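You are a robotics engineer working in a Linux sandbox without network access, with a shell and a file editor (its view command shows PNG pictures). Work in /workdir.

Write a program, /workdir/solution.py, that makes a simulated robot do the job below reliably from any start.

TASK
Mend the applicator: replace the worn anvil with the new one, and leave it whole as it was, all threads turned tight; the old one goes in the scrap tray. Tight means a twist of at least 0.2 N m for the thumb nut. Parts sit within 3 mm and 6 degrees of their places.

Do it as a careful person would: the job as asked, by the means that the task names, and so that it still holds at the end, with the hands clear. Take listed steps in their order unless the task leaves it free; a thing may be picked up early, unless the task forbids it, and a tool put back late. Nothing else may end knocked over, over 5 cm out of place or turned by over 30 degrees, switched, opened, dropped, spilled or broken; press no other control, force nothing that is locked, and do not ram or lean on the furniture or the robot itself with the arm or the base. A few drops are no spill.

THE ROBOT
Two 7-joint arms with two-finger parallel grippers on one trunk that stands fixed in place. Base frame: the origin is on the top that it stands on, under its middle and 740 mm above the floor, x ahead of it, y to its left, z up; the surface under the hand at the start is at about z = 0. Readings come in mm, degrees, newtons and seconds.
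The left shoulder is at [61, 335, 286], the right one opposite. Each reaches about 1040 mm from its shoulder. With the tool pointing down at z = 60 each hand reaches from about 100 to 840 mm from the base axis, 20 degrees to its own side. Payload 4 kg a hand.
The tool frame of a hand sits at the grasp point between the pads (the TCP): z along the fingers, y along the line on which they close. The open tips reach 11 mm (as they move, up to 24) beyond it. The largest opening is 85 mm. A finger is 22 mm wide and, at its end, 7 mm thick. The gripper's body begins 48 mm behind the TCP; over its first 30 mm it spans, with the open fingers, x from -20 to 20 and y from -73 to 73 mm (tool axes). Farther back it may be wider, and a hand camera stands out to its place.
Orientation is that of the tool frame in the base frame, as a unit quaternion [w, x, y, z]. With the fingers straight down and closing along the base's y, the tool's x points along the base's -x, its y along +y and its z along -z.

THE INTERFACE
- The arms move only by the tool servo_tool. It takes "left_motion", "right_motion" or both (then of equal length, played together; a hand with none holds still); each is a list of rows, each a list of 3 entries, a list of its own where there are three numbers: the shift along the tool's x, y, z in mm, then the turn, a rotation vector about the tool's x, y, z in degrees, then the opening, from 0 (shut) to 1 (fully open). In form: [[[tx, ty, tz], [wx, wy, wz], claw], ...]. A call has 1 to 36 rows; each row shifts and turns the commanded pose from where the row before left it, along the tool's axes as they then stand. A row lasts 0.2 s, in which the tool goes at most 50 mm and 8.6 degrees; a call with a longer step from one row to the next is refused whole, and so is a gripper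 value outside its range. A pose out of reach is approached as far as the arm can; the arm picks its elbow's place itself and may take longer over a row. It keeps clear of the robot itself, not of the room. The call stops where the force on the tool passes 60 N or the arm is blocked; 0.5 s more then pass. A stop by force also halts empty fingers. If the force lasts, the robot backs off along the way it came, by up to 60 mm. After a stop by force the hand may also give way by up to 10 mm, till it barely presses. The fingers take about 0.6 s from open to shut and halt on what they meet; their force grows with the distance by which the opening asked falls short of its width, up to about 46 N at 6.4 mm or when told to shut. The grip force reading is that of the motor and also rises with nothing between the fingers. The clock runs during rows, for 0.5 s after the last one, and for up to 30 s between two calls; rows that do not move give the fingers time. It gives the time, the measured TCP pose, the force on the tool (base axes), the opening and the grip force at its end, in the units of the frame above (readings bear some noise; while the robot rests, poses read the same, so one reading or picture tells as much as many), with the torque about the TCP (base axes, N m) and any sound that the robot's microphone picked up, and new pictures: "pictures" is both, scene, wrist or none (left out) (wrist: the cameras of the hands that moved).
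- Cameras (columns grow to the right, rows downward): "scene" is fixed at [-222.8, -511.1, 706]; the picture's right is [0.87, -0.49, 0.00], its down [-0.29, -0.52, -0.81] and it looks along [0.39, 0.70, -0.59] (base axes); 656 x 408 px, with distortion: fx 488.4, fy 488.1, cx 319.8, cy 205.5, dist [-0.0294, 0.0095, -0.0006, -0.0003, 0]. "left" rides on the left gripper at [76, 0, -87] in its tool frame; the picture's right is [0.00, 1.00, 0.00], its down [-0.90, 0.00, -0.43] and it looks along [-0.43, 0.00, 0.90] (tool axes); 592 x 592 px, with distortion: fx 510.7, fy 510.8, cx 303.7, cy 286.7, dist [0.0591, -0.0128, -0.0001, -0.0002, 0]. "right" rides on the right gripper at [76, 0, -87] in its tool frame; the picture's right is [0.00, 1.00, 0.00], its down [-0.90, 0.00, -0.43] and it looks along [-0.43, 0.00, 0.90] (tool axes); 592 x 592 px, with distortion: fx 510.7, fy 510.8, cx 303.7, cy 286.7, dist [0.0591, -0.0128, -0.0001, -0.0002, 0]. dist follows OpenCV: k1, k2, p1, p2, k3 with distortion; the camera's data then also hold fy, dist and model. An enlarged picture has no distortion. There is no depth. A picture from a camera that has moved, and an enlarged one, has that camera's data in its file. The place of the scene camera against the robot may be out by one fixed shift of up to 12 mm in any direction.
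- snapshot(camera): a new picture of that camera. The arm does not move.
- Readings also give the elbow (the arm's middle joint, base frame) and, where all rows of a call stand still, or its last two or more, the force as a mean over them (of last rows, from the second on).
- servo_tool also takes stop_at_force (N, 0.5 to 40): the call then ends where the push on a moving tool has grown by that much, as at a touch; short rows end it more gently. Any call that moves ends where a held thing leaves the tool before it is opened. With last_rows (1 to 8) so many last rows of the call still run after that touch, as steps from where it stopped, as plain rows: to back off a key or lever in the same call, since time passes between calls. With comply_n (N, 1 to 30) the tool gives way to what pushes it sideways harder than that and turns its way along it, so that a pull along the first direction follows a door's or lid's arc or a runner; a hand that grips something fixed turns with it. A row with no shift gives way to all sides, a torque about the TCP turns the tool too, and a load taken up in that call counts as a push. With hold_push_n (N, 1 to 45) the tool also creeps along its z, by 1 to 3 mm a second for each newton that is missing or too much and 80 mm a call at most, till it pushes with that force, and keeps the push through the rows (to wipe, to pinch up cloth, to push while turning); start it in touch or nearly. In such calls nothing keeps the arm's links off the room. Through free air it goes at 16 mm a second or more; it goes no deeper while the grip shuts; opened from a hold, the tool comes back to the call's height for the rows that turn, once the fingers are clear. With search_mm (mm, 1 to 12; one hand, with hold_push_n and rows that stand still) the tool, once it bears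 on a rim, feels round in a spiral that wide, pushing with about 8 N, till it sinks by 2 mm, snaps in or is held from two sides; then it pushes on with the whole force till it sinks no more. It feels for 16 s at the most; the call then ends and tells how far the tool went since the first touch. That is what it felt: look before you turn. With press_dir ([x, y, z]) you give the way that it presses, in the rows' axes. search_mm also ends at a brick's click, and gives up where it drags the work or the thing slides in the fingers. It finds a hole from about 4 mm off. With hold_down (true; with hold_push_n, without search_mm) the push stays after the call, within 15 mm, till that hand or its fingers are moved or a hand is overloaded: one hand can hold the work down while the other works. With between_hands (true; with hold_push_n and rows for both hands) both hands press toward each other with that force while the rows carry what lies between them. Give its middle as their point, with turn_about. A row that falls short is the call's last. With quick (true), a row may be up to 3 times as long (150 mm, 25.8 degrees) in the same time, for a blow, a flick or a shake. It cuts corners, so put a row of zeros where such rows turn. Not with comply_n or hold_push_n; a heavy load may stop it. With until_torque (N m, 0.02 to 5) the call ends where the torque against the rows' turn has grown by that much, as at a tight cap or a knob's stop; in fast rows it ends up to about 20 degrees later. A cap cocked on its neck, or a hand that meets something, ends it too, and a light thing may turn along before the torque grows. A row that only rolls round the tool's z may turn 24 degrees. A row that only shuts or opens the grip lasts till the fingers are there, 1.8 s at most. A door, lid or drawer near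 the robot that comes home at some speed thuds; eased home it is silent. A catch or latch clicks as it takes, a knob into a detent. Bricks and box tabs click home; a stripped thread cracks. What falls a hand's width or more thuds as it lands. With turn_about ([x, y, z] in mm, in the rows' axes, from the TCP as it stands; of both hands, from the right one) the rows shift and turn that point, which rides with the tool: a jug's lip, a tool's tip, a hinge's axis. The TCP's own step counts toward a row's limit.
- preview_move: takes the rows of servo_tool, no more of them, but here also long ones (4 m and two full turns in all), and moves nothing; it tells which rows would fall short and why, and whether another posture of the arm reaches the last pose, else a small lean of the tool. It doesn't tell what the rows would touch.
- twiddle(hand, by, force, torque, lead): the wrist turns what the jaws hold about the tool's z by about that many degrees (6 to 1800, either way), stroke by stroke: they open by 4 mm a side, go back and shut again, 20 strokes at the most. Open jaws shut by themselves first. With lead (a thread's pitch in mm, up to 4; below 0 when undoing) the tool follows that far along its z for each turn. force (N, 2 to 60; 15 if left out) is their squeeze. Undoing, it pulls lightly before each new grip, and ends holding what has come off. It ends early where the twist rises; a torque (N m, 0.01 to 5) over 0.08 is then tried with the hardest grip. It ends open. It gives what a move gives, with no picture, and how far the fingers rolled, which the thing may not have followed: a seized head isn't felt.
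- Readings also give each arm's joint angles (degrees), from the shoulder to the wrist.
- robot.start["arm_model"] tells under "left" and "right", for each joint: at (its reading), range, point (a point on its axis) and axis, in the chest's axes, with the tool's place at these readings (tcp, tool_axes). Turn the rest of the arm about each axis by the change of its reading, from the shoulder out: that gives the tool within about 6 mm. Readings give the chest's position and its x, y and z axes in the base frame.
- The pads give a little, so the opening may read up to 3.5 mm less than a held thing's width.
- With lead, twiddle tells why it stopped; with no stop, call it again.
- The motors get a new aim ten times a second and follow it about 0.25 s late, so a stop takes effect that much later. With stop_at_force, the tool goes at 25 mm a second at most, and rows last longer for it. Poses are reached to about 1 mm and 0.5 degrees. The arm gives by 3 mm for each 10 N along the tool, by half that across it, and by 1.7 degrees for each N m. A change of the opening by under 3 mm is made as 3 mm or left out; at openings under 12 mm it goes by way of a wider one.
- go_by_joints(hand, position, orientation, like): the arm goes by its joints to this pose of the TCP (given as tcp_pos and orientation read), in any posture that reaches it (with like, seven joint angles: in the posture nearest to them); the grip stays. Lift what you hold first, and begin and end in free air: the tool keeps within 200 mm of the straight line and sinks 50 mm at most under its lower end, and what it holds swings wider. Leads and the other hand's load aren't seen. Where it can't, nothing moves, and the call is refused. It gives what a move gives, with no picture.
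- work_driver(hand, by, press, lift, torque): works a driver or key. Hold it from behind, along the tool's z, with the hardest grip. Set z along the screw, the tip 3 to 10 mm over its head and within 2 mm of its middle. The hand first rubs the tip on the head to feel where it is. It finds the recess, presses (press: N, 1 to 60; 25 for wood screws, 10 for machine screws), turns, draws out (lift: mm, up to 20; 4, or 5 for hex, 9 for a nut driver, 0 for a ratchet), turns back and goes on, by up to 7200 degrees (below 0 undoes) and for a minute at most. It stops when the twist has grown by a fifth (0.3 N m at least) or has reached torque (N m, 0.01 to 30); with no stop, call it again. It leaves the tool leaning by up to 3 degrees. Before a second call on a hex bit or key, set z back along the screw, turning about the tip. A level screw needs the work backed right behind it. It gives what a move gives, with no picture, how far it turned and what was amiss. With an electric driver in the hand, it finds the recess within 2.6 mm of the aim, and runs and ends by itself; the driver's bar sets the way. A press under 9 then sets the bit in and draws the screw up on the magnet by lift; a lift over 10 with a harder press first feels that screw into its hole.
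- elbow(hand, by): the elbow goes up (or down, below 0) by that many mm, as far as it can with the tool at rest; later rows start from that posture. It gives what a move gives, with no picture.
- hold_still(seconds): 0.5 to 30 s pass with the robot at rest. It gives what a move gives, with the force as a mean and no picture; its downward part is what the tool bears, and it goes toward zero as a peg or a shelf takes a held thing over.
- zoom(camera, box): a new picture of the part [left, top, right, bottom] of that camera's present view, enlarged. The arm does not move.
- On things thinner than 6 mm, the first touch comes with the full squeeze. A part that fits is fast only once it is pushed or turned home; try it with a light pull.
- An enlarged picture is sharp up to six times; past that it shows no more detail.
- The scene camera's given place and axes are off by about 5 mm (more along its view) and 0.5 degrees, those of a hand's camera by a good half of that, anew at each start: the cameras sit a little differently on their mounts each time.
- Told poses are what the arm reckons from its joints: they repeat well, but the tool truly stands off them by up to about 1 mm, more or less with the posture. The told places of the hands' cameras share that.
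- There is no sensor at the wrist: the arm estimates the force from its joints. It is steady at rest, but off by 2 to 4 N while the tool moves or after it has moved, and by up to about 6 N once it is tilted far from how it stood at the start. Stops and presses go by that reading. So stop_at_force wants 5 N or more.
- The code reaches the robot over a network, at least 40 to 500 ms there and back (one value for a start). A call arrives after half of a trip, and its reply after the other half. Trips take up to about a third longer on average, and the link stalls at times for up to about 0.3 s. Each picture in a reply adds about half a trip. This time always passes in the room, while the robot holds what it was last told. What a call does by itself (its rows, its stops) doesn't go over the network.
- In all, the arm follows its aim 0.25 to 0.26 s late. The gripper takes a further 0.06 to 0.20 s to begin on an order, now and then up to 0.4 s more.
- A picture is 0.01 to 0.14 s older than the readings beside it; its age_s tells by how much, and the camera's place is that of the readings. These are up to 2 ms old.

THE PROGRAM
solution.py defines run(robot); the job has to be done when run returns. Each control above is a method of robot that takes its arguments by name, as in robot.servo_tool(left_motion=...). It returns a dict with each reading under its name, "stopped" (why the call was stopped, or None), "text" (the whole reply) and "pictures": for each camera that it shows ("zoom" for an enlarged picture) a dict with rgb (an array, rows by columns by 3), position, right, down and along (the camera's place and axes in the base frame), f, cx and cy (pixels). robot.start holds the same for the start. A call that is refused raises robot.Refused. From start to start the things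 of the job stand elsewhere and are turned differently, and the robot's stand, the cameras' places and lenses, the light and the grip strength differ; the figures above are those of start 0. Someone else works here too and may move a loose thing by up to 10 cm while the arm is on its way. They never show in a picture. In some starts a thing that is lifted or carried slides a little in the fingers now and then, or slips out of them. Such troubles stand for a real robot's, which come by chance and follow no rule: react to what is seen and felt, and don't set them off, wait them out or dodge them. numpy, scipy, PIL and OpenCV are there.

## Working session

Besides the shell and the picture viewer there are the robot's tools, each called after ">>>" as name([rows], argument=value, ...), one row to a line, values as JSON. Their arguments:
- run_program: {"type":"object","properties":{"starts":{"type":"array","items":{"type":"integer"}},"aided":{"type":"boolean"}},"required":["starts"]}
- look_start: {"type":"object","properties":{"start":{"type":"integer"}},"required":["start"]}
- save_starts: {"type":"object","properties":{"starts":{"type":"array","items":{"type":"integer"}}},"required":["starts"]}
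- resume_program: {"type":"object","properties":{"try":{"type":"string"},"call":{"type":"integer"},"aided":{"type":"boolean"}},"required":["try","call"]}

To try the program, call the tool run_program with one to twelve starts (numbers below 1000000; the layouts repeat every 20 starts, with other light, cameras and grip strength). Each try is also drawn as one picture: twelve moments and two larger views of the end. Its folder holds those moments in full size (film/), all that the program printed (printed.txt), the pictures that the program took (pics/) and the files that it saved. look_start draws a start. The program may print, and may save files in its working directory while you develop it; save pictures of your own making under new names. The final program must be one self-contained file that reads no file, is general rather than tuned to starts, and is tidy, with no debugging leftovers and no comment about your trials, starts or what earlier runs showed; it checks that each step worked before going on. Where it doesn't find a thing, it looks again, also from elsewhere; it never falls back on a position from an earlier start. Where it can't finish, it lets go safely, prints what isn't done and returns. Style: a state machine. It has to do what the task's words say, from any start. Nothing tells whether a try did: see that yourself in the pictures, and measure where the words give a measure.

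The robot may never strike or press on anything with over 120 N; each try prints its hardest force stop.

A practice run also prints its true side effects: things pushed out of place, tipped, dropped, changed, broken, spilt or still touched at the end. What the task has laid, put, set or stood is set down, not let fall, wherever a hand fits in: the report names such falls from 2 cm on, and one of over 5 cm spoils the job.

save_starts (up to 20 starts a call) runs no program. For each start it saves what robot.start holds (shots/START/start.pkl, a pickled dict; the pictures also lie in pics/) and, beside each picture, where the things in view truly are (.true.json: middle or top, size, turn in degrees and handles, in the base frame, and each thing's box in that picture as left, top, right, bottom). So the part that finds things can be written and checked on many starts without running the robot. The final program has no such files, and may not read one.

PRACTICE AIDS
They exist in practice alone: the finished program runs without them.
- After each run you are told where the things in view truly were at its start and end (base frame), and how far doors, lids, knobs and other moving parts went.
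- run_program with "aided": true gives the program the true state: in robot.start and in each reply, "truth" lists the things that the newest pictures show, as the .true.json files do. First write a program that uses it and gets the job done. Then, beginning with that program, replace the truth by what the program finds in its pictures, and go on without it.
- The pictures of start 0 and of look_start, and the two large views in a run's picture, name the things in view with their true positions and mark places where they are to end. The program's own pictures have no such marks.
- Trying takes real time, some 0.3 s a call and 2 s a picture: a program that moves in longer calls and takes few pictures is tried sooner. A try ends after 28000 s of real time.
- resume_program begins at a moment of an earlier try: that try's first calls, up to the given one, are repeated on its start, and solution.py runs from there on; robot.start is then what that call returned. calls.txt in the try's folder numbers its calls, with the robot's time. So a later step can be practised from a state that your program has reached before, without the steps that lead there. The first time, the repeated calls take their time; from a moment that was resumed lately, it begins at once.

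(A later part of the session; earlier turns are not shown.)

View /workdir/pics/scenes6.png

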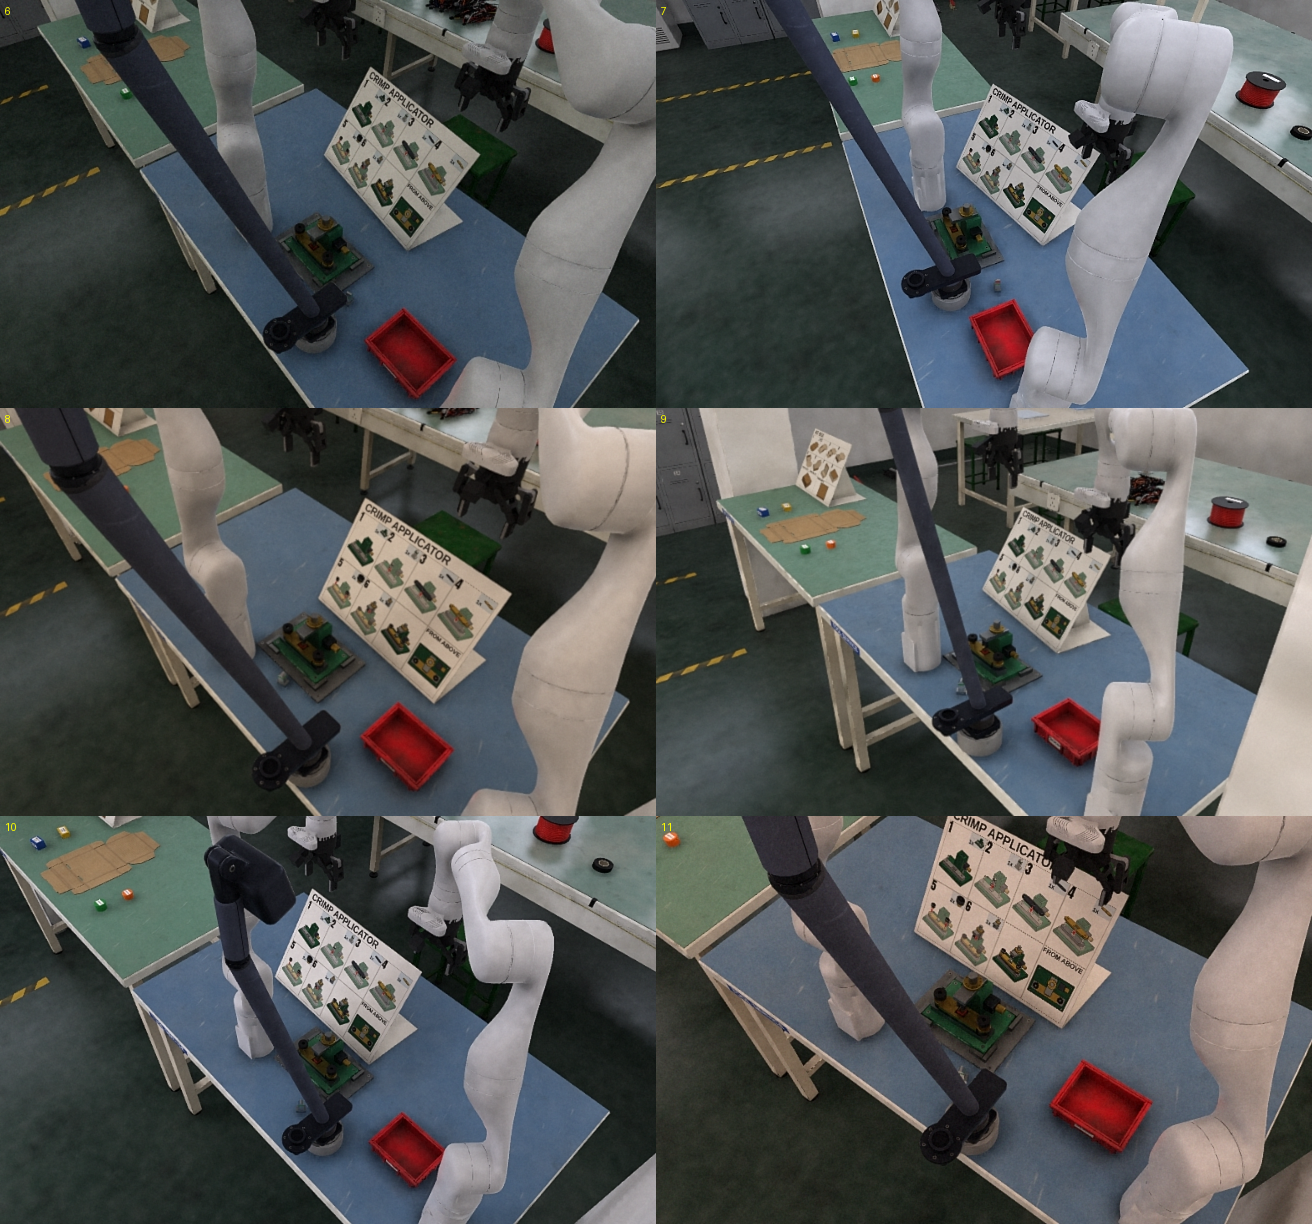

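View /workdir/pics/scenes12.png

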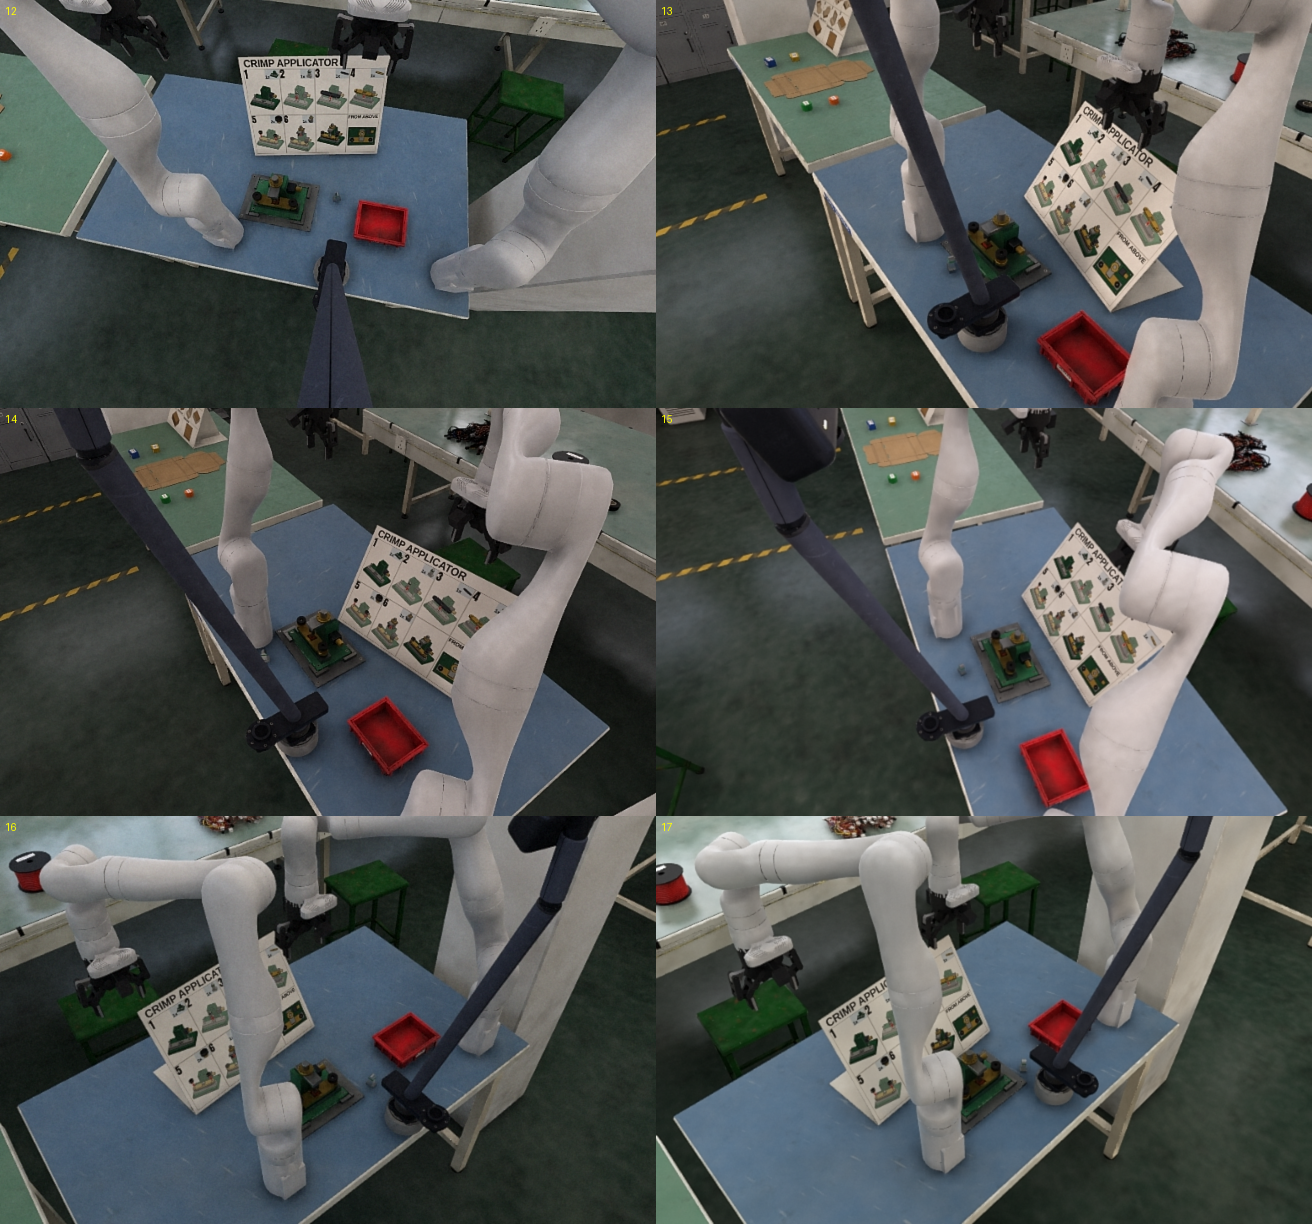

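```bash
mkdir -p /workdir/dev && cd /workdir && cat > dev/base.py <<'EOF'
import numpy as np, cv2, pickle, time
from scipy.spatial.transform import Rotation as Rot

def qR(q):
    return Rot.from_quat([q[1], q[2], q[3], q[0]]).as_matrix()
def Rq(R):
    x, y, z, w = Rot.from_matrix(R).as_quat()
    return [float(w), float(x), float(y), float(z)]
def Rz(a): return Rot.from_euler('z', a, degrees=True).as_matrix()
DOWN = np.diag([-1., 1, -1])
def down(yaw=0, lean=0):
    return Rz(yaw) @ DOWN @ Rot.from_euler('y', lean, degrees=True).as_matrix()

class Bot:
    def __init__(s, robot):
        s.r = robot; s.last = robot.start; s.n = 0
        s.claw = {h: min(1, s.last[h + '_gripper_width'] / 85) for h in ('left', 'right')}
    def pose(s, h='right'):
        return np.array(s.last[h + '_tcp_pos']), qR(s.last[h + '_orientation'])
    def rows(s, h, p1, R1, claw=None, step=45, turn=8):
        p0, R0 = s.pose(h)
        claw = s.claw[h] if claw is None else claw
        rv = Rot.from_matrix(R0.T @ R1).as_rotvec()
        n = max(1, int(np.ceil(max(np.linalg.norm(p1 - p0) / step, np.degrees(np.linalg.norm(rv)) / turn))))
        out = []; R = R0
        for i in range(n):
            out.append([list(map(float, R.T @ (p1 - p0) / n)), list(map(float, np.degrees(rv) / n)), float(claw)])
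            R = R @ Rot.from_rotvec(rv / n).as_matrix()
        return out
    def go(s, p=None, R=None, claw=None, h='right', step=45, turn=8, **kw):
        p0, R0 = s.pose(h)
        p = p0 if p is None else np.array(p, float); R = R0 if R is None else R
        rows = s.rows(h, p, R, claw, step, turn)
        if claw is not None: s.claw[h] = claw
        for i in range(0, len(rows), 36):
            s.last = s.r.servo_tool(**{h + '_motion': rows[i:i + 36]}, **kw)
            if s.last['stopped']: break
        q, Q = s.pose(h)
        print('go', h, np.round(p, 1), '->', q, 'ang %.1f' % np.degrees(Rot.from_matrix(R.T @ Q).magnitude()), 'F', s.last[h + '_wrist_force'], 'w', s.last[h + '_gripper_width'], s.last[h + '_finger_force'], 'j', s.last[h + '_joint angles'], 'stop', s.last['stopped'], 't', s.last['time'])
        return s.last
    def snap(s, name, cam='right'):
        r = s.r.snapshot(camera=cam); s.save(name, r); return r
    def zoom(s, name, box, cam='right'):
        r = s.r.zoom(camera=cam, box=[int(v) for v in box]); s.save(name, r); return r
    def save(s, name, r):
        pickle.dump(dict(r), open(name + '.pkl', 'wb'))
        for c, p in r['pictures'].items():
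            cv2.imwrite(f'{name}_{c}.png', p['rgb'][..., ::-1])
    def look_pose(s, target, dist, yaw, lean):
        R = down(yaw, lean)
        along = R @ np.array([-0.4314, 0, 0.9022])
        return np.array(target) - dist * along - R @ np.array([76, 0, -87.]), R
EOF
cat dev/base.py > solution.py; cat >> solution.py <<'EOF'
def run(robot):
    b = Bot(robot)
    print(robot.start.get('truth'))
    print([m for m in dir(robot) if not m.startswith('_')])
    r = b.zoom('leaf1', [60, 100, 360, 400]); print(r['text']); print({k: v for k, v in r['pictures']['zoom'].items() if k != 'rgb'}, r['pictures']['zoom']['rgb'].shape)
    b.zoom('leaf2', [300, 100, 592, 400])
    b.zoom('leaf3', [60, 290, 360, 590])
    b.zoom('leaf4', [300, 290, 592, 590])
    b.go([330, 130, 360], down(0)); b.snap('leafb')
    b.zoom('leaf5', [250, 100, 550, 400])
    b.zoom('leaf6', [250, 280, 550, 580])
    b.go([230, 100, 330], down(0)); b.snap('top0')
    print(b.last['text'])
    T = [180, 200, 60]
    for i, (yaw, lean, dist) in enumerate([(0, 0, 300), (45, 0, 300), (90, 0, 280), (90, -20, 280), (135, 0, 300), (180, 0, 320), (180, 25, 320)]):
        p, R = b.look_pose(T, dist, yaw, lean)
        print(robot.preview_move(right_motion=b.rows('right', p, R))['text'])
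        b.go(p, R); b.snap(f'v{i}')
        b.zoom(f'z{i}', [150, 140, 450, 440])
EOF
```

```text
(no output)
```

>>> run_program(starts=[0], aided=true)

```text
start 0: the program ran to its end; ended at 25 s after 38 calls; force stops 0; side effects: none; picture: runs/002_start0/film.png
truly, at the start (base frame, mm): anvil keeper middle [168.0, 200.0, 45.0], turned -90.0 degrees; terminal guide middle [168.0, 200.0, 54.0], turned -90.0 degrees; applicator ram middle [197.0, 200.0, 92.0], turned -90.0 degrees; thumb nut middle [168.0, 254.0, 68.0], turned -90.0 degrees; thumb nut middle [168.0, 146.0, 68.0], turned -90.0 degrees; worn anvil middle [168.0, 200.0, 50.0], turned -90.0 degrees; scrap tray top [170.0, -120.0, 6.0], turned -90.0 degrees; leaflet middle [485.0, 89.0, 133.0], turned -81.0 degrees; applicator frame middle [190.0, 200.0, 53.0], turned -90.0 degrees; scrap tray middle [170.0, -120.0, 20.0], turned -90.0 degrees
truly, at the end (base frame, mm): new anvil middle [56.0, 75.0, 22.0], turned -68.0 degrees; anvil keeper middle [168.0, 200.0, 45.0], turned -90.0 degrees; terminal guide middle [168.0, 200.0, 54.0], turned -90.0 degrees; applicator ram middle [197.0, 200.0, 92.0], turned -90.0 degrees; thumb nut middle [168.0, 254.0, 68.0], turned -90.0 degrees; thumb nut middle [168.0, 146.0, 68.0], turned -90.0 degrees; worn anvil middle [168.0, 200.0, 50.0], turned -90.0 degrees; scrap tray top [170.0, -120.0, 6.0], turned -90.0 degrees; applicator frame middle [190.0, 200.0, 53.0], turned -90.0 degrees; leaflet middle [485.0, 89.0, 133.0], turned -81.0 degrees; scrap tray middle [170.0, -120.0, 20.0], turned -90.0 degrees
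.2
time: 6.2
left_tcp_pos: [423.7, 484.7, 318.1]
left_orientation: [0.0, 0.001, 1.0, 0.0]
left_wrist_force: [-0.1, -0.1, 0.0]
left_wrist_torque: [0.01, -0.01, 0.0]
left_gripper_width: 85.2
left_finger_force: 0.0
left_joint angles: [8.2, 13.5, 40.3, 91.7, -8.9, 78.0, -146.8]
left_elbow: [161.9, 321.9, 694.0]
right_tcp_pos: [230.2, 100.4, 329.5]
right_orientation: [0.0, 0.0, 1.0, 0.0]
right_wrist_force: [1.3, 0.3, 0.6]
right_wrist_torque: [-0.02, 0.2, 0.12]
right_gripper_width: 85.2
right_finger_force: 0.0
right_joint angles: [68.1, 21.0, -0.2, 76.2, 0.0, 82.8, 111.6]
right_elbow: [121.0, -192.0, 678.9]
right joints allow a turn about the tool's z of: [320.0, -70.0]
chest position: [0.1, -0.0, 285.8]
chest axes: [[1.0, 0.0, 0.0], [0.0, 1.0, 0.0], [0.0, 0.0, 1.0]]
every row is in reach
go right [126.6 200.  243.7] -> [127.  199.2 244. ] ang 0.2 F [1.4, 0.6, -0.3] w 85.2 0.0 j [80.7, 33.4, -3.4, 72.3, 1.9, 74.4, 95.8] stop None t 8.9
every row is in reach
go right [142.2 162.2 243.7] -> [141.2 163.2 243.1] ang 0.3 F [0.6, -0.8, 1.5] w 85.2 0.1 j [72.0, 29.6, -13.8, 80.0, 7.2, 71.1, 138.4] stop None t 12.4
every row is in reach
go right [180.  155.2 225.6] -> [180.2 155.4 226.1] ang 0.3 F [0.4, -0.2, -0.1] w 85.2 0.0 j [52.5, 35.7, -40.6, 80.8, 23.4, 72.2, 175.5] stop None t 15.1
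every row is in reach
go right [180.  101.3 200.3] -> [181.  101.5 200. ] ang 0.5 F [0.2, 1.1, 1.3] w 85.2 0.1 j [26.5, 25.2, -58.0, 113.9, 31.0, 35.5, 169.1] stop None t 17.3
right hand would fall short: row 6, 7 (row 6: joint 6, 7 at its end (1 is at the shoulder); short by 9.0 mm and 5.0 degrees; another posture of the arm reaches the last pose)
go right [217.8 162.2 243.7] -> [208.  147.5 233.1] ang 11.8 F [1.5, -1.0, 1.2] w 85.2 0.1 j [39.6, 79.3, -121.6, 84.6, 82.6, 117.3, 175.3] stop None t 20.6
right hand would fall short: row 1, 2, 3, 4, 5, 6, 7 (row 1: joint 6, 7 at its end (1 is at the shoulder); short by 11.0 mm and 8.0 degrees; another posture of the arm reaches the last pose)
go right [242.  200.  261.7] -> [207.5 146.6 233.4] ang 55.4 F [1.6, -0.4, 0.4] w 85.2 0.1 j [39.6, 79.2, -121.6, 84.8, 82.5, 117.3, 175.6] stop None t 22.3
right hand would fall short: row 1, 2, 3, 4, 5, 6, 7, 8 (row 1: joint 6, 7 at its end (1 is at the shoulder); short by 10.0 mm and 7.0 degrees; another posture of the arm reaches the last pose)
go right [151. 200. 269.] -> [205.9 146.2 233.3] ang 61.7 F [0.1, 0.7, -0.4] w 85.2 0.0 j [39.7, 79.0, -121.3, 85.5, 82.6, 117.2, 175.1] stop None t 24.0
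```

```bash
cd /workdir && ls runs/002_start0 runs/002_start0/pics; head -c 5000 runs/002_start0/printed.txt; cat runs/002_start0/calls.txt | head -50
```

```text
runs/002_start0:
calls.txt
film
film.png
leaf1.pkl
leaf1_zoom.png
leaf2.pkl
leaf2_zoom.png
leaf3.pkl
leaf3_zoom.png
leaf4.pkl
leaf4_zoom.png
leaf5.pkl
leaf5_zoom.png
leaf6.pkl
leaf6_zoom.png
leafb.pkl
leafb_right.png
pics
printed.txt
solution.py
top0.pkl
top0_right.png
v0.pkl
v0_right.png
v1.pkl
v1_right.png
v2.pkl
v2_right.png
v3.pkl
v3_right.png
v4.pkl
v4_right.png
v5.pkl
v5_right.png
v6.pkl
v6_right.png
z0.pkl
z0_zoom.png
z1.pkl
z1_zoom.png
z2.pkl
z2_zoom.png
z3.pkl
z3_zoom.png
z4.pkl
z4_zoom.png
z5.pkl
z5_zoom.png
z6.pkl
z6_zoom.png

runs/002_start0/pics:
000_left.json
000_left.png
000_right.json
000_right.png
000_scene.json
000_scene.png
001_zoom.json
001_zoom.png
002_zoom.json
002_zoom.png
003_zoom.json
003_zoom.png
004_zoom.json
004_zoom.png
006_right.json
006_right.png
007_zoom.json
007_zoom.png
008_zoom.json
008_zoom.png
011_right.json
011_right.png
014_right.json
014_right.png
015_zoom.json
015_zoom.png
019_right.json
019_right.png
020_zoom.json
020_zoom.png
023_right.json
023_right.png
024_zoom.json
024_zoom.png
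027_right.json
027_right.png
029_zoom.json
029_zoom.png
032_right.json
032_right.png
033_zoom.json
033_zoom.png
036_right.json
036_right.png
038_zoom.json
038_zoom.png
041_right.json
041_right.png
042_zoom.json
042_zoom.png
[{'name': 'anvil keeper', 'centre': [168.0, 200.0, 45.0], 'size': [135.0, 32.0, 10.0], 'yaw': -90.0, 'tilt': 0, 'foot_top_z': [40.0, 50.0]}, {'name': 'terminal guide', 'centre': [168.0, 200.0, 54.0], 'size': [135.0, 32.0, 8.0], 'yaw': -90.0, 'tilt': 0, 'foot_top_z': [50.0, 58.0]}, {'name': 'applicator ram', 'centre': [197.0, 200.0, 92.0], 'size': [38.0, 74.0, 92.0], 'yaw': -90.0, 'tilt': 0, 'foot_top_z': [46.0, 138.0]}, {'name': 'thumb nut', 'centre': [168.0, 254.0, 68.0], 'size': [26.0, 26.0, 21.0], 'yaw': -90.0, 'tilt': 0, 'foot_top_z': [58.0, 79.0]}, {'name': 'thumb nut', 'centre': [168.0, 146.0, 68.0], 'size': [26.0, 26.0, 21.0], 'yaw': -90.0, 'tilt': 0, 'foot_top_z': [58.0, 79.0]}, {'name': 'worn anvil', 'centre': [168.0, 200.0, 50.0], 'size': [24.0, 16.0, 43.0], 'yaw': -90.0, 'tilt': 0, 'foot_top_z': [28.0, 71.0]}, {'name': 'scrap tray', 'top': [170.0, -120.0, 6.0], 'size': [122.0, 92.0], 'yaw': -90.0}, {'name': 'leaflet', 'centre': [485.0, 89.0, 133.0], 'size': [420.0, 193.0, 265.0], 'yaw': -81.0, 'tilt': 0, 'foot_top_z': [0.0, 265.0]}, {'name': 'applicator frame', 'centre': [190.0, 200.0, 53.0], 'size': [160.0, 110.0, 90.0], 'yaw': -90.0, 'tilt': 0, 'foot_top_z': [8.0, 98.0]}, {'name': 'scrap tray', 'centre': [170.0, -120.0, 20.0], 'size': [150.0, 120.0, 40.0], 'yaw': -90.0, 'tilt': 0, 'foot_top_z': [0.0, 40.0]}]
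['Refused', 'start']
1.99 times; it has an f, cx and cy of its own
{'position': array([296.6,  50.2, 436.2]), 'right': array([5.e-04, 1.e+00, 3.e-04]), 'down': array([ 9.022e-01, -7.000e-04,  4.314e-01]), 'along': array([ 0.4314,  0.    , -0.9022]), 'f': 1014.4, 'cx': 479.1, 'cy': 367.6, 'age_s': 0.101} (592, 592, 3)
go right [330. 130. 360.] -> [330.3 129.8 360.5] ang 0.0 F [0.1, -0.2, 0.9] w 85.2 0.1 j [59.8, 31.5, 0.8, 53.9, -0.4, 94.6, 120.8] stop None t 3.3
go right [230. 100. 330.] -> [230.2 100.4 329.5] ang 0.0 F [1.3, 0.3, 0.6] w 85.2 0.0 j [68.1, 21.0, -0.2, 76.2, 0.0, 82.8, 111.6] stop None t 6.2
time: 6.2
left_tcp_pos: [423.7, 484.7, 318.1]
left_orientation: [0.0, 0.001, 1.0, 0.0]
left_wrist_force: [-0.1, -0.1, 0.0]
left_wrist_torque: [0.01, -0.01, 0.0]
left_gripper_width: 85.2
left_finger_force: 0.0
left_joint angles: [8.2, 13.5, 40.3, 91.7, -8.9, 78.0, -146.8]
left_elbow: [161.9, 321.9, 694.0]
right_tcp_pos: [230.2, 100.4, 329.5]
right_orientation: [0.0, 0.0, 1.0, 0.0]
right_wrist_force: [1.3, 0.3, 0.6]
right_wrist_torque: [-0.02, 0.2, 0.12]
right_gripper_width: 85.2
right_finger_force: 0.0
right_joint angles: [68.1, 21.0, -0.2, 76.2, 0.0, 82.8, 111.6]
right_elbow: [121.0, -192.0, 678.9]
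right joints allow a turn about the tool's z of: [320.0, -70.0]
chest position: [0.1, -0.0, 285.8]
chest axes: [[1.0, 0.0, 0.0], [0.0, 1.0, 0.0], [0.0, 0.0, 1.0]]
every row is in reach
go right [126.6 200.  243.7] -> [127.  199.2 244. ] ang 0.2 F [1.4, 0.6, -0.3] w 85.2 0.0 j [80.7, 33.4, -3.4, 72.3, 1.9, 74.4, 95.8] stop None t 8.9
every row is in reach
go right [142.2 162.2 243.7] -> [141.2 163.2 243.1] ang 0.3 F [0.6, -0.8, 1.5] w 85.2 0.1 j [72.0, 29.6, -13.8, 80.0, 7.2, 71.1, 138.4] stop None t 12.4
every row is in reach
go right [180.  155.2 225.6] -> [180.2 155.4 226.1] ang 0.3 F [0.4, -0.2, -0.1] w 85.2 0.0 j [52.5, 35.7, -40.6, 80.8, 23.4, 72.2, 175.5] stop None t 15.1
every row is in reach
go right [180.  101.3 200.3] -> [181.  101.5 200. ] ang 0.5 F [0.2, 1.1, 1.3] w 85.2 0.1 j [26.5, 25.2, -58.0, 113.9, 31.0, 35.5, 169.1] stop None t 17.3
right hand would fall short: row 6, 7 (row 6: joint 6, 7 at its end (1 is at the shoulder); short by 9.0 mm and 5.0 degrees; another posture of the arm reaches the last pose)
go right [217.8 162.2 243.7] -> [208.  147.5 233.1] ang 11.8 F [1.5, -1.0, 1.2] w 85.2 0.1 j [39.6, 79.3, -121.6, 84.6, 82.6, 117.3, 175.3] stop None t 20.6
right hand would fall short: row 1, 2, 3, 4, 5, 6, 7 (row 1: joint 6, 7 at its end (1 is at the shoulder); short by 11.0 mm and 8.0 degrees; another posture of the arm reaches the last pose)
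go right [242.  200.  261.7] -> [207.5 146.6 233.4] ang 55.4 F [1.6, -0.4, 0.4] w 85.2 0.1 j [39.6, 79.2, -121.6, 84.8, 82.5, 117.3, 175.6] stop None t 22.3
right hand would fall short: row 1, 2, 3, 4, 5, 6, 7, 8 (row 1: joint 6, 7 at its end (1 is at the shoulder); short by 10.0 mm and 7.0 degrees; another posture of the arm reaches the last pose)
go right [151. 200. 269.] -> [205.9 146.2 233.3] ang 61.7 F [0.1, 0.7, -0.4] w 85.2 0.0 j [39.7, 79.0, -121.3, 85.5, 82.6, 117.2, 175.1] stop None t 24.0
1 0.2 s zoom
2 0.5 s zoom
3 0.8 s zoom
4 1.1 s zoom
5 3.3 s servo_tool
6 3.4 s snapshot
7 3.7 s zoom
8 4.0 s zoom
9 6.2 s servo_tool
10 6.4 s snapshot
11 6.7 s preview_move
12 8.9 s servo_tool
13 9.1 s snapshot
14 9.4 s zoom
15 9.7 s preview_move
16 12.4 s servo_tool
17 12.6 s snapshot
18 12.9 s zoom
19 13.2 s preview_move
20 15.1 s servo_tool
21 15.3 s snapshot
22 15.6 s zoom
23 15.9 s preview_move
24 17.3 s servo_tool
25 17.4 s snapshot
26 17.8 s zoom
27 18.1 s preview_move
28 20.6 s servo_tool
29 20.8 s snapshot
30 21.1 s zoom
31 21.4 s preview_move
32 22.3 s servo_tool
33 22.5 s snapshot
34 22.8 s zoom
35 23.1 s preview_move
36 24.0 s servo_tool
37 24.1 s snapshot
38 24.4 s zoom
```

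View /workdir/runs/002_start0/film.png

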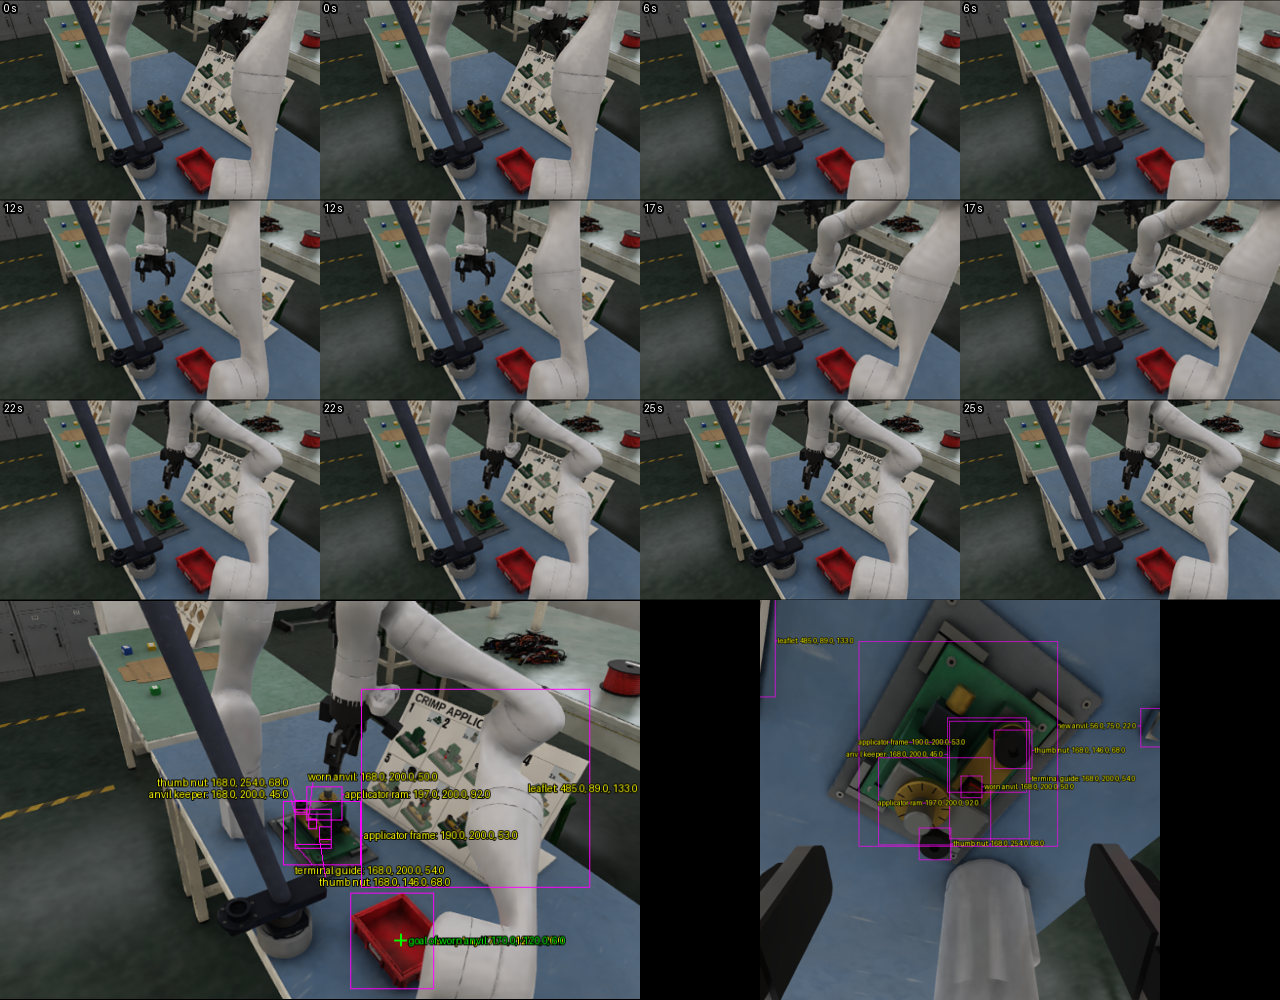

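```bash
cd /workdir && cat > dev/mont.py <<'EOF'
import sys
from PIL import Image, ImageDraw
# usage: mont.py out cols [r] files
out=sys.argv[1]; cols=int(sys.argv[2]); fs=sys.argv[3:]
rot=False; sz=None
while fs and fs[0].startswith('-'):
    if fs[0]=='-r': rot=True
    else: sz=int(fs[0][1:])
    fs=fs[1:]
ims=[Image.open(f).convert('RGB') for f in fs]
if rot: ims=[i.rotate(180) for i in ims]
if sz: ims=[i.resize((sz,int(i.height*sz/i.width)),Image.LANCZOS) for i in ims]
w=max(i.width for i in ims); h=max(i.height for i in ims)
W=Image.new('RGB',(w*cols,h*((len(ims)+cols-1)//cols)))
for k,i in enumerate(ims):
    ImageDraw.Draw(i).text((3,3),'/'.join(fs[k].split('/')[-2:]),fill=(255,255,0)); W.paste(i,(w*(k%cols),h*(k//cols)))
W.save(out)
EOF
R=runs/002_start0; python3 dev/mont.py pics/a.png 2 -r $R/leaf6_zoom.png $R/leaf3_zoom.png $R/leaf5_zoom.png $R/leaf1_zoom.png;  python3 dev/mont.py pics/b.png 2 -r $R/z0_zoom.png $R/z1_zoom.png $R/z2_zoom.png $R/z3_zoom.png
```

```text
(no output)
```

View /workdir/pics/a.png

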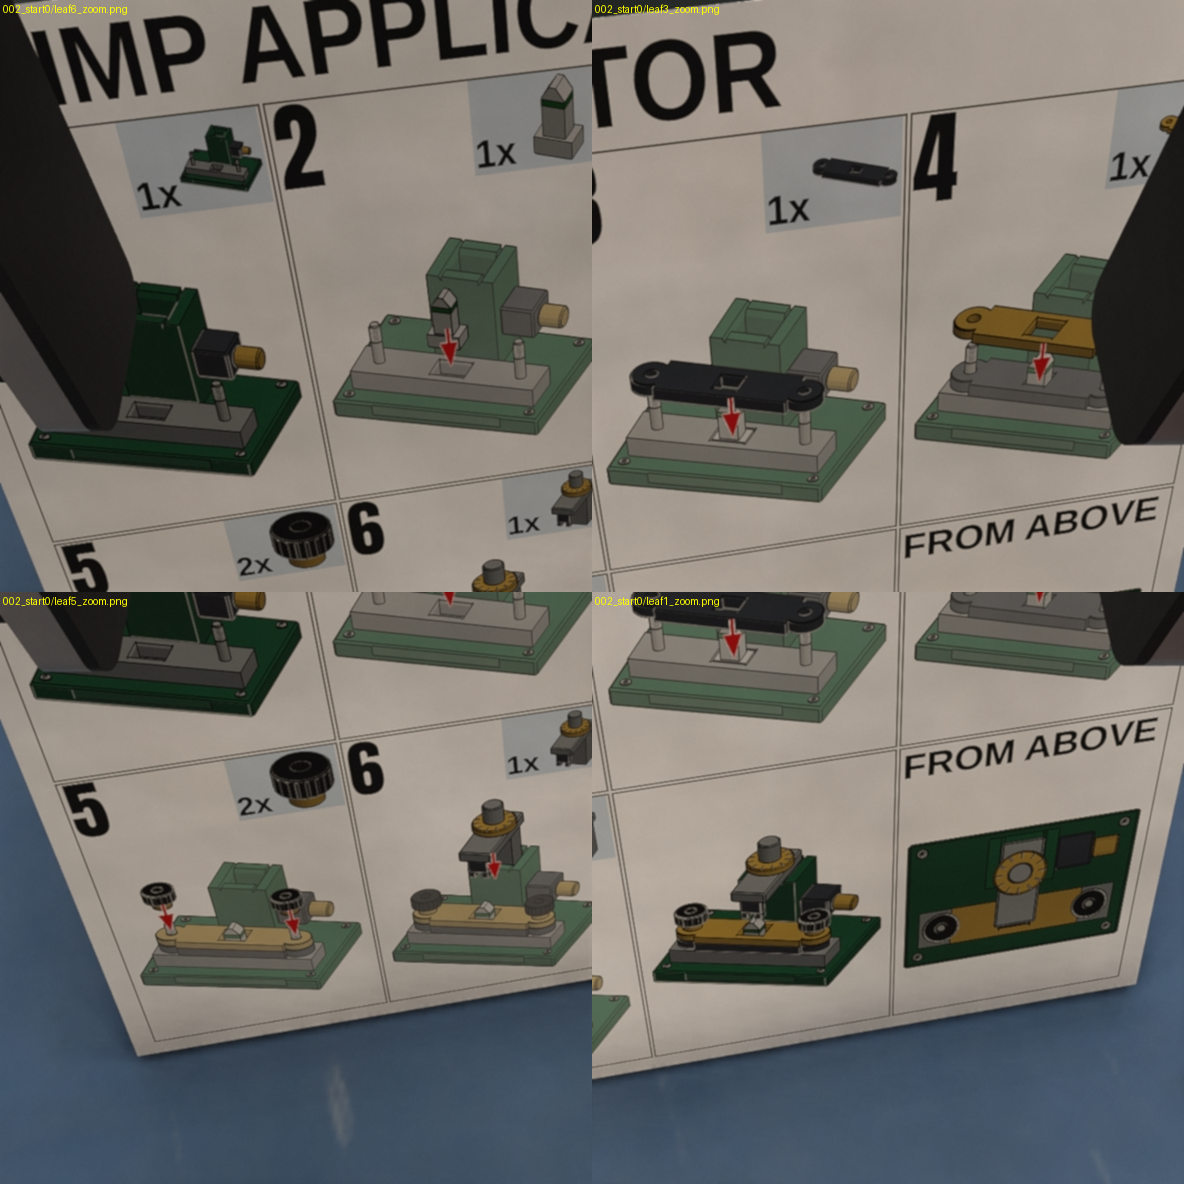

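View /workdir/pics/b.png

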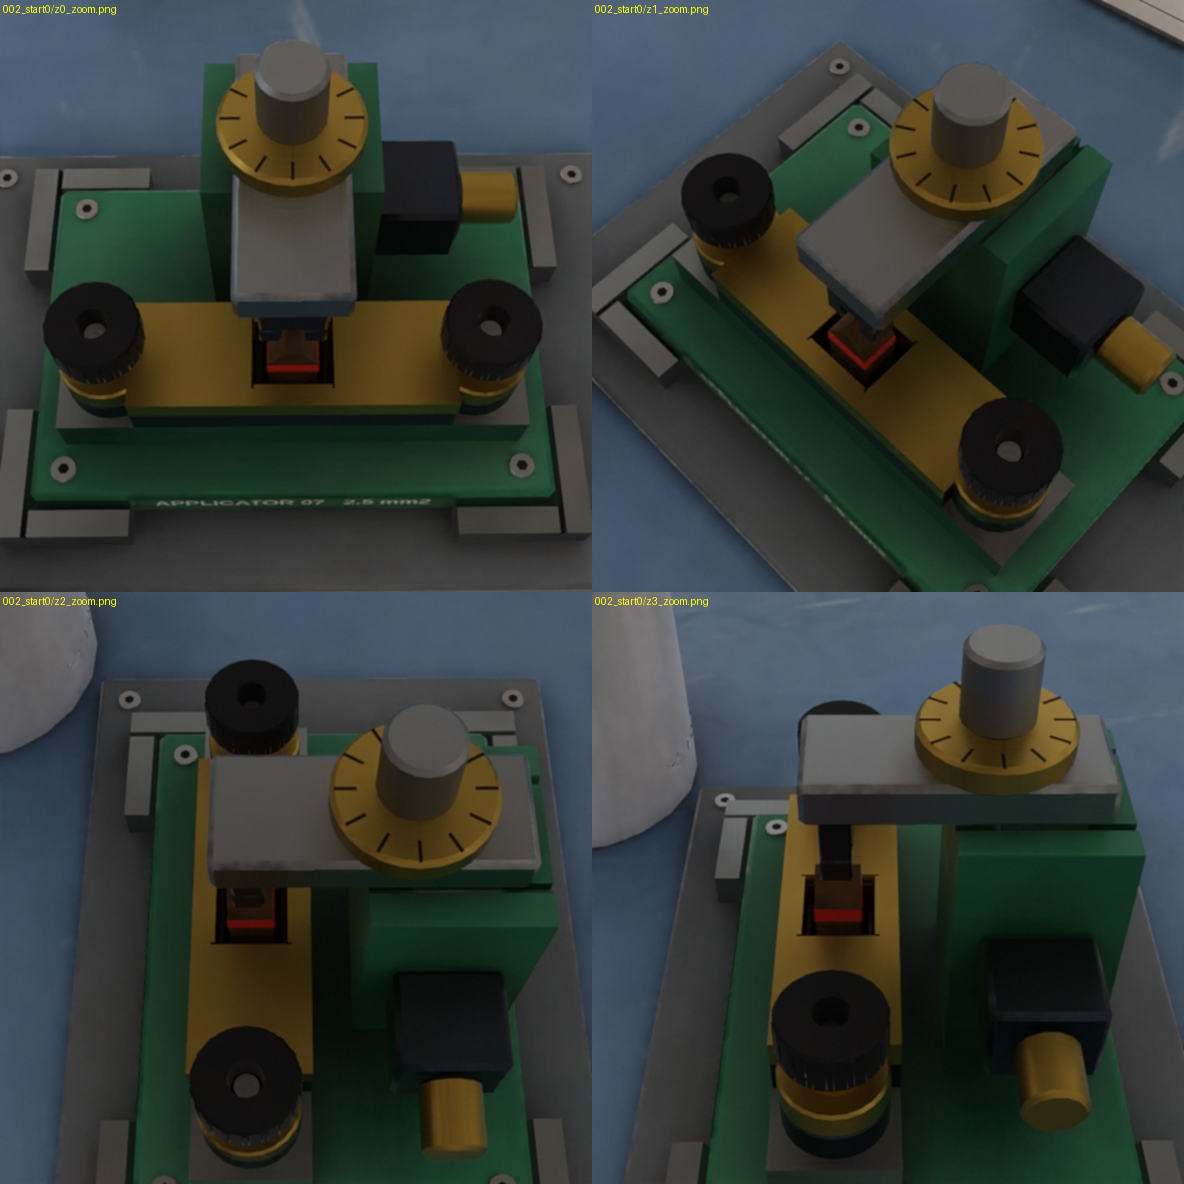

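```bash
cd /workdir && cat dev/base.py > solution.py; cat >> solution.py <<'EOF'
def run(robot):
    b = Bot(robot)
    N = dict(pictures='none')
    b.go([250, 100, 330], down(0), **N)
    def raw(rows, **kw):
        b.last = robot.servo_tool(right_motion=rows, **kw)
        print('raw', rows[0], len(rows), b.last['right_tcp_pos'], b.last['right_orientation'], b.last['right_wrist_force'], b.last['right_gripper_width'], b.last['time'])
    Z = [[0,0,0],[0,0,0],1]
    raw([Z]); raw([Z]); raw([Z]*4)
    for i in range(4): raw([[[0.3,0,0],[0,0,0],1]])
    for i in range(4): raw([[[-0.3,0,0],[0,0,0],1]])
    for i in range(3): raw([[[0,1,0],[0,0,0],1]])
    for i in range(3): raw([[[0,-1,0],[0,0,0],1]])
    raw([[[0,0,40],[0,0,0],1]]*2); raw([Z]); raw([Z])
    raw([[[0,0,-40],[0,0,0],1]]*2); raw([Z]); raw([Z])
    for c in (0.8, 0.6, 0.4, 0.3, 0.2, 0.1, 0):
        raw([[[0,0,0],[0,0,0],c]]); b.snap(f'fing{int(c*100)}')
    raw([Z])
    T = [185, 200, 70]
    for i, (yaw, lean, dist) in enumerate([(90, -45, 280), (60, -40, 280), (30, -20, 280),(0, 0, 260), (-45, 0, 300), (-90, 20, 300)]):
        p, R = b.look_pose(T, dist, yaw, lean)
        t = robot.preview_move(right_motion=b.rows('right', p, R))['text']; print(t)
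        if 'every' not in t: continue
        b.go(p, R); b.snap(f'v{i}')
        b.zoom(f'z{i}', [150, 140, 450, 440])
    b.go([200, 100, 330], down(0), **N)
    b.go([150, 60, 330], down(0), **N); b.snap('m0')
    b.go([170, 0, 330], down(-90), **N); b.snap('m1')
    b.go([170, 0, 330], down(-180), **N); b.snap('m2')
    b.go([150, 150, 330], down(-180), **N); b.snap('m3')
    b.go([330, -200, 330], down(-90), **N); b.snap('m4')
    b.go([330, -200, 330], down(0), **N); b.snap('m5')
EOF
```

```text
(no output)
```

>>> run_program(starts=[0], aided=true)

```text
start 0: the program ran to its end; ended at 70 s after 70 calls; force stops 0; side effects: none; picture: runs/003_start0/film.png
truly, at the start (base frame, mm): anvil keeper middle [168.0, 200.0, 45.0], turned -90.0 degrees; terminal guide middle [168.0, 200.0, 54.0], turned -90.0 degrees; applicator ram middle [197.0, 200.0, 92.0], turned -90.0 degrees; thumb nut middle [168.0, 254.0, 68.0], turned -90.0 degrees; thumb nut middle [168.0, 146.0, 68.0], turned -90.0 degrees; worn anvil middle [168.0, 200.0, 50.0], turned -90.0 degrees; scrap tray top [170.0, -120.0, 6.0], turned -90.0 degrees; leaflet middle [485.0, 89.0, 133.0], turned -81.0 degrees; applicator frame middle [190.0, 200.0, 53.0], turned -90.0 degrees; scrap tray middle [170.0, -120.0, 20.0], turned -90.0 degrees
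truly, at the end (base frame, mm): anvil keeper middle [168.0, 200.0, 45.0], turned -90.0 degrees; terminal guide middle [168.0, 200.0, 54.0], turned -90.0 degrees; applicator ram middle [197.0, 200.0, 92.0], turned -90.0 degrees; thumb nut middle [168.0, 254.0, 68.0], turned -90.0 degrees; thumb nut middle [168.0, 146.0, 68.0], turned -90.0 degrees; worn anvil middle [168.0, 200.0, 50.0], turned -90.0 degrees; scrap tray top [170.0, -120.0, 6.0], turned -90.0 degrees; scrap tray middle [170.0, -120.0, 20.0], turned -90.0 degrees; leaflet middle [485.0, 89.0, 133.0], turned -81.0 degrees
 -0.3, 0.2] 8.8 30.9
raw [[0, 0, 0], [0, 0, 0], 0] 1 [250.2, 99.8, 330.0] [0.0, 0.0, 1.0, 0.0] [0.3, -0.3, 0.2] 0.0 32.3
raw [[0, 0, 0], [0, 0, 0], 1] 1 [250.1, 99.6, 330.4] [0.0, 0.0, 1.0, 0.0] [0.2, -1.0, 0.5] 84.8 34.0
right hand would fall short: row 13 (row 13: joint 4, 7 at its end (1 is at the shoulder); short by 13.0 mm and 6.0 degrees; no clear posture reaches the last pose from here; it does with the tool turned by [-11.0, -7.0, -8.0] degrees about the base axes)
every row is in reach
go right [114.6  78.1 168.1] -> [114.3  78.6 167.9] ang 0.2 F [-0.1, 0.8, 0.1] w 84.8 0.0 j [102.1, 15.3, 1.7, 140.4, 107.7, 25.6, 37.1] stop None t 37.7
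every row is in reach
go right [ 99.5 150.6 210.3] -> [ 99.5 151.  209.6] ang 0.4 F [0.3, -0.5, 0.7] w 84.8 0.0 j [87.4, 24.3, -12.9, 99.0, 29.8, 53.6, 94.2] stop None t 40.8
every row is in reach
go right [148.8 200.  217.6] -> [149.4 199.2 218. ] ang 0.6 F [0.8, -1.1, -0.2] w 84.8 0.1 j [73.4, 35.7, -12.8, 74.1, 8.3, 71.2, 93.1] stop None t 43.4
right hand would fall short: row 4, 5, 6 (row 4: the arm would meet the other arm; short by 4.0 mm and 4.0 degrees; no clear posture reaches the last pose from here; it does with the tool turned by [0.0, 15.0, 0.0] degrees about the base axes)
every row is in reach
go right [185.  187.4 260.9] -> [184.6 187.9 261.1] ang 0.4 F [0.2, 0.1, -0.3] w 84.8 0.0 j [75.4, 19.8, 3.6, 94.7, -10.5, 46.7, 23.7] stop None t 47.5
go right [200. 100. 330.] -> [200.5 100.4 330.6] ang 0.2 F [1.3, 0.1, 0.1] w 84.8 0.1 j [64.6, 20.2, -10.5, 77.6, 3.5, 82.6, 105.2] stop None t 51.1
go right [150.  60. 330.] -> [149.8  59.6 330. ] ang 0.3 F [1.2, 0.0, 1.1] w 84.8 0.1 j [67.0, 12.9, -12.7, 87.9, 3.0, 79.4, 100.0] stop None t 52.2
go right [170.   0. 330.] -> [1.698e+02 1.000e-01 3.290e+02] ang 0.4 F [1.2, -0.3, 0.9] w 84.8 0.0 j [68.1, 5.7, -3.5, 96.4, 0.2, 78.0, 18.1] stop None t 55.6
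go right [170.   0. 330.] -> [1.701e+02 1.000e-01 3.308e+02] ang 0.5 F [0.4, -0.6, -0.1] w 84.8 0.1 j [71.6, 5.6, 0.1, 96.2, 0.1, 78.4, -71.1] stop None t 59.0
go right [150. 150. 330.] -> [150.3 149.5 331.1] ang 0.2 F [-0.1, 0.2, -0.4] w 84.8 0.0 j [80.8, 24.5, 2.5, 70.5, -0.9, 85.0, -78.3] stop None t 61.5
go right [ 330. -200.  330.] -> [ 328.6 -199.1  328. ] ang 0.4 F [-0.2, 0.5, 1.0] w 84.8 0.1 j [39.1, -1.4, 13.4, 104.1, 0.0, 77.4, 64.4] stop None t 65.9
go right [ 330. -200.  330.] -> [ 329.7 -200.   329.7] ang 0.3 F [0.3, -0.8, 0.0] w 84.8 0.1 j [38.8, -1.5, 13.3, 103.8, 0.1, 77.6, 154.2] stop None t 69.3
```

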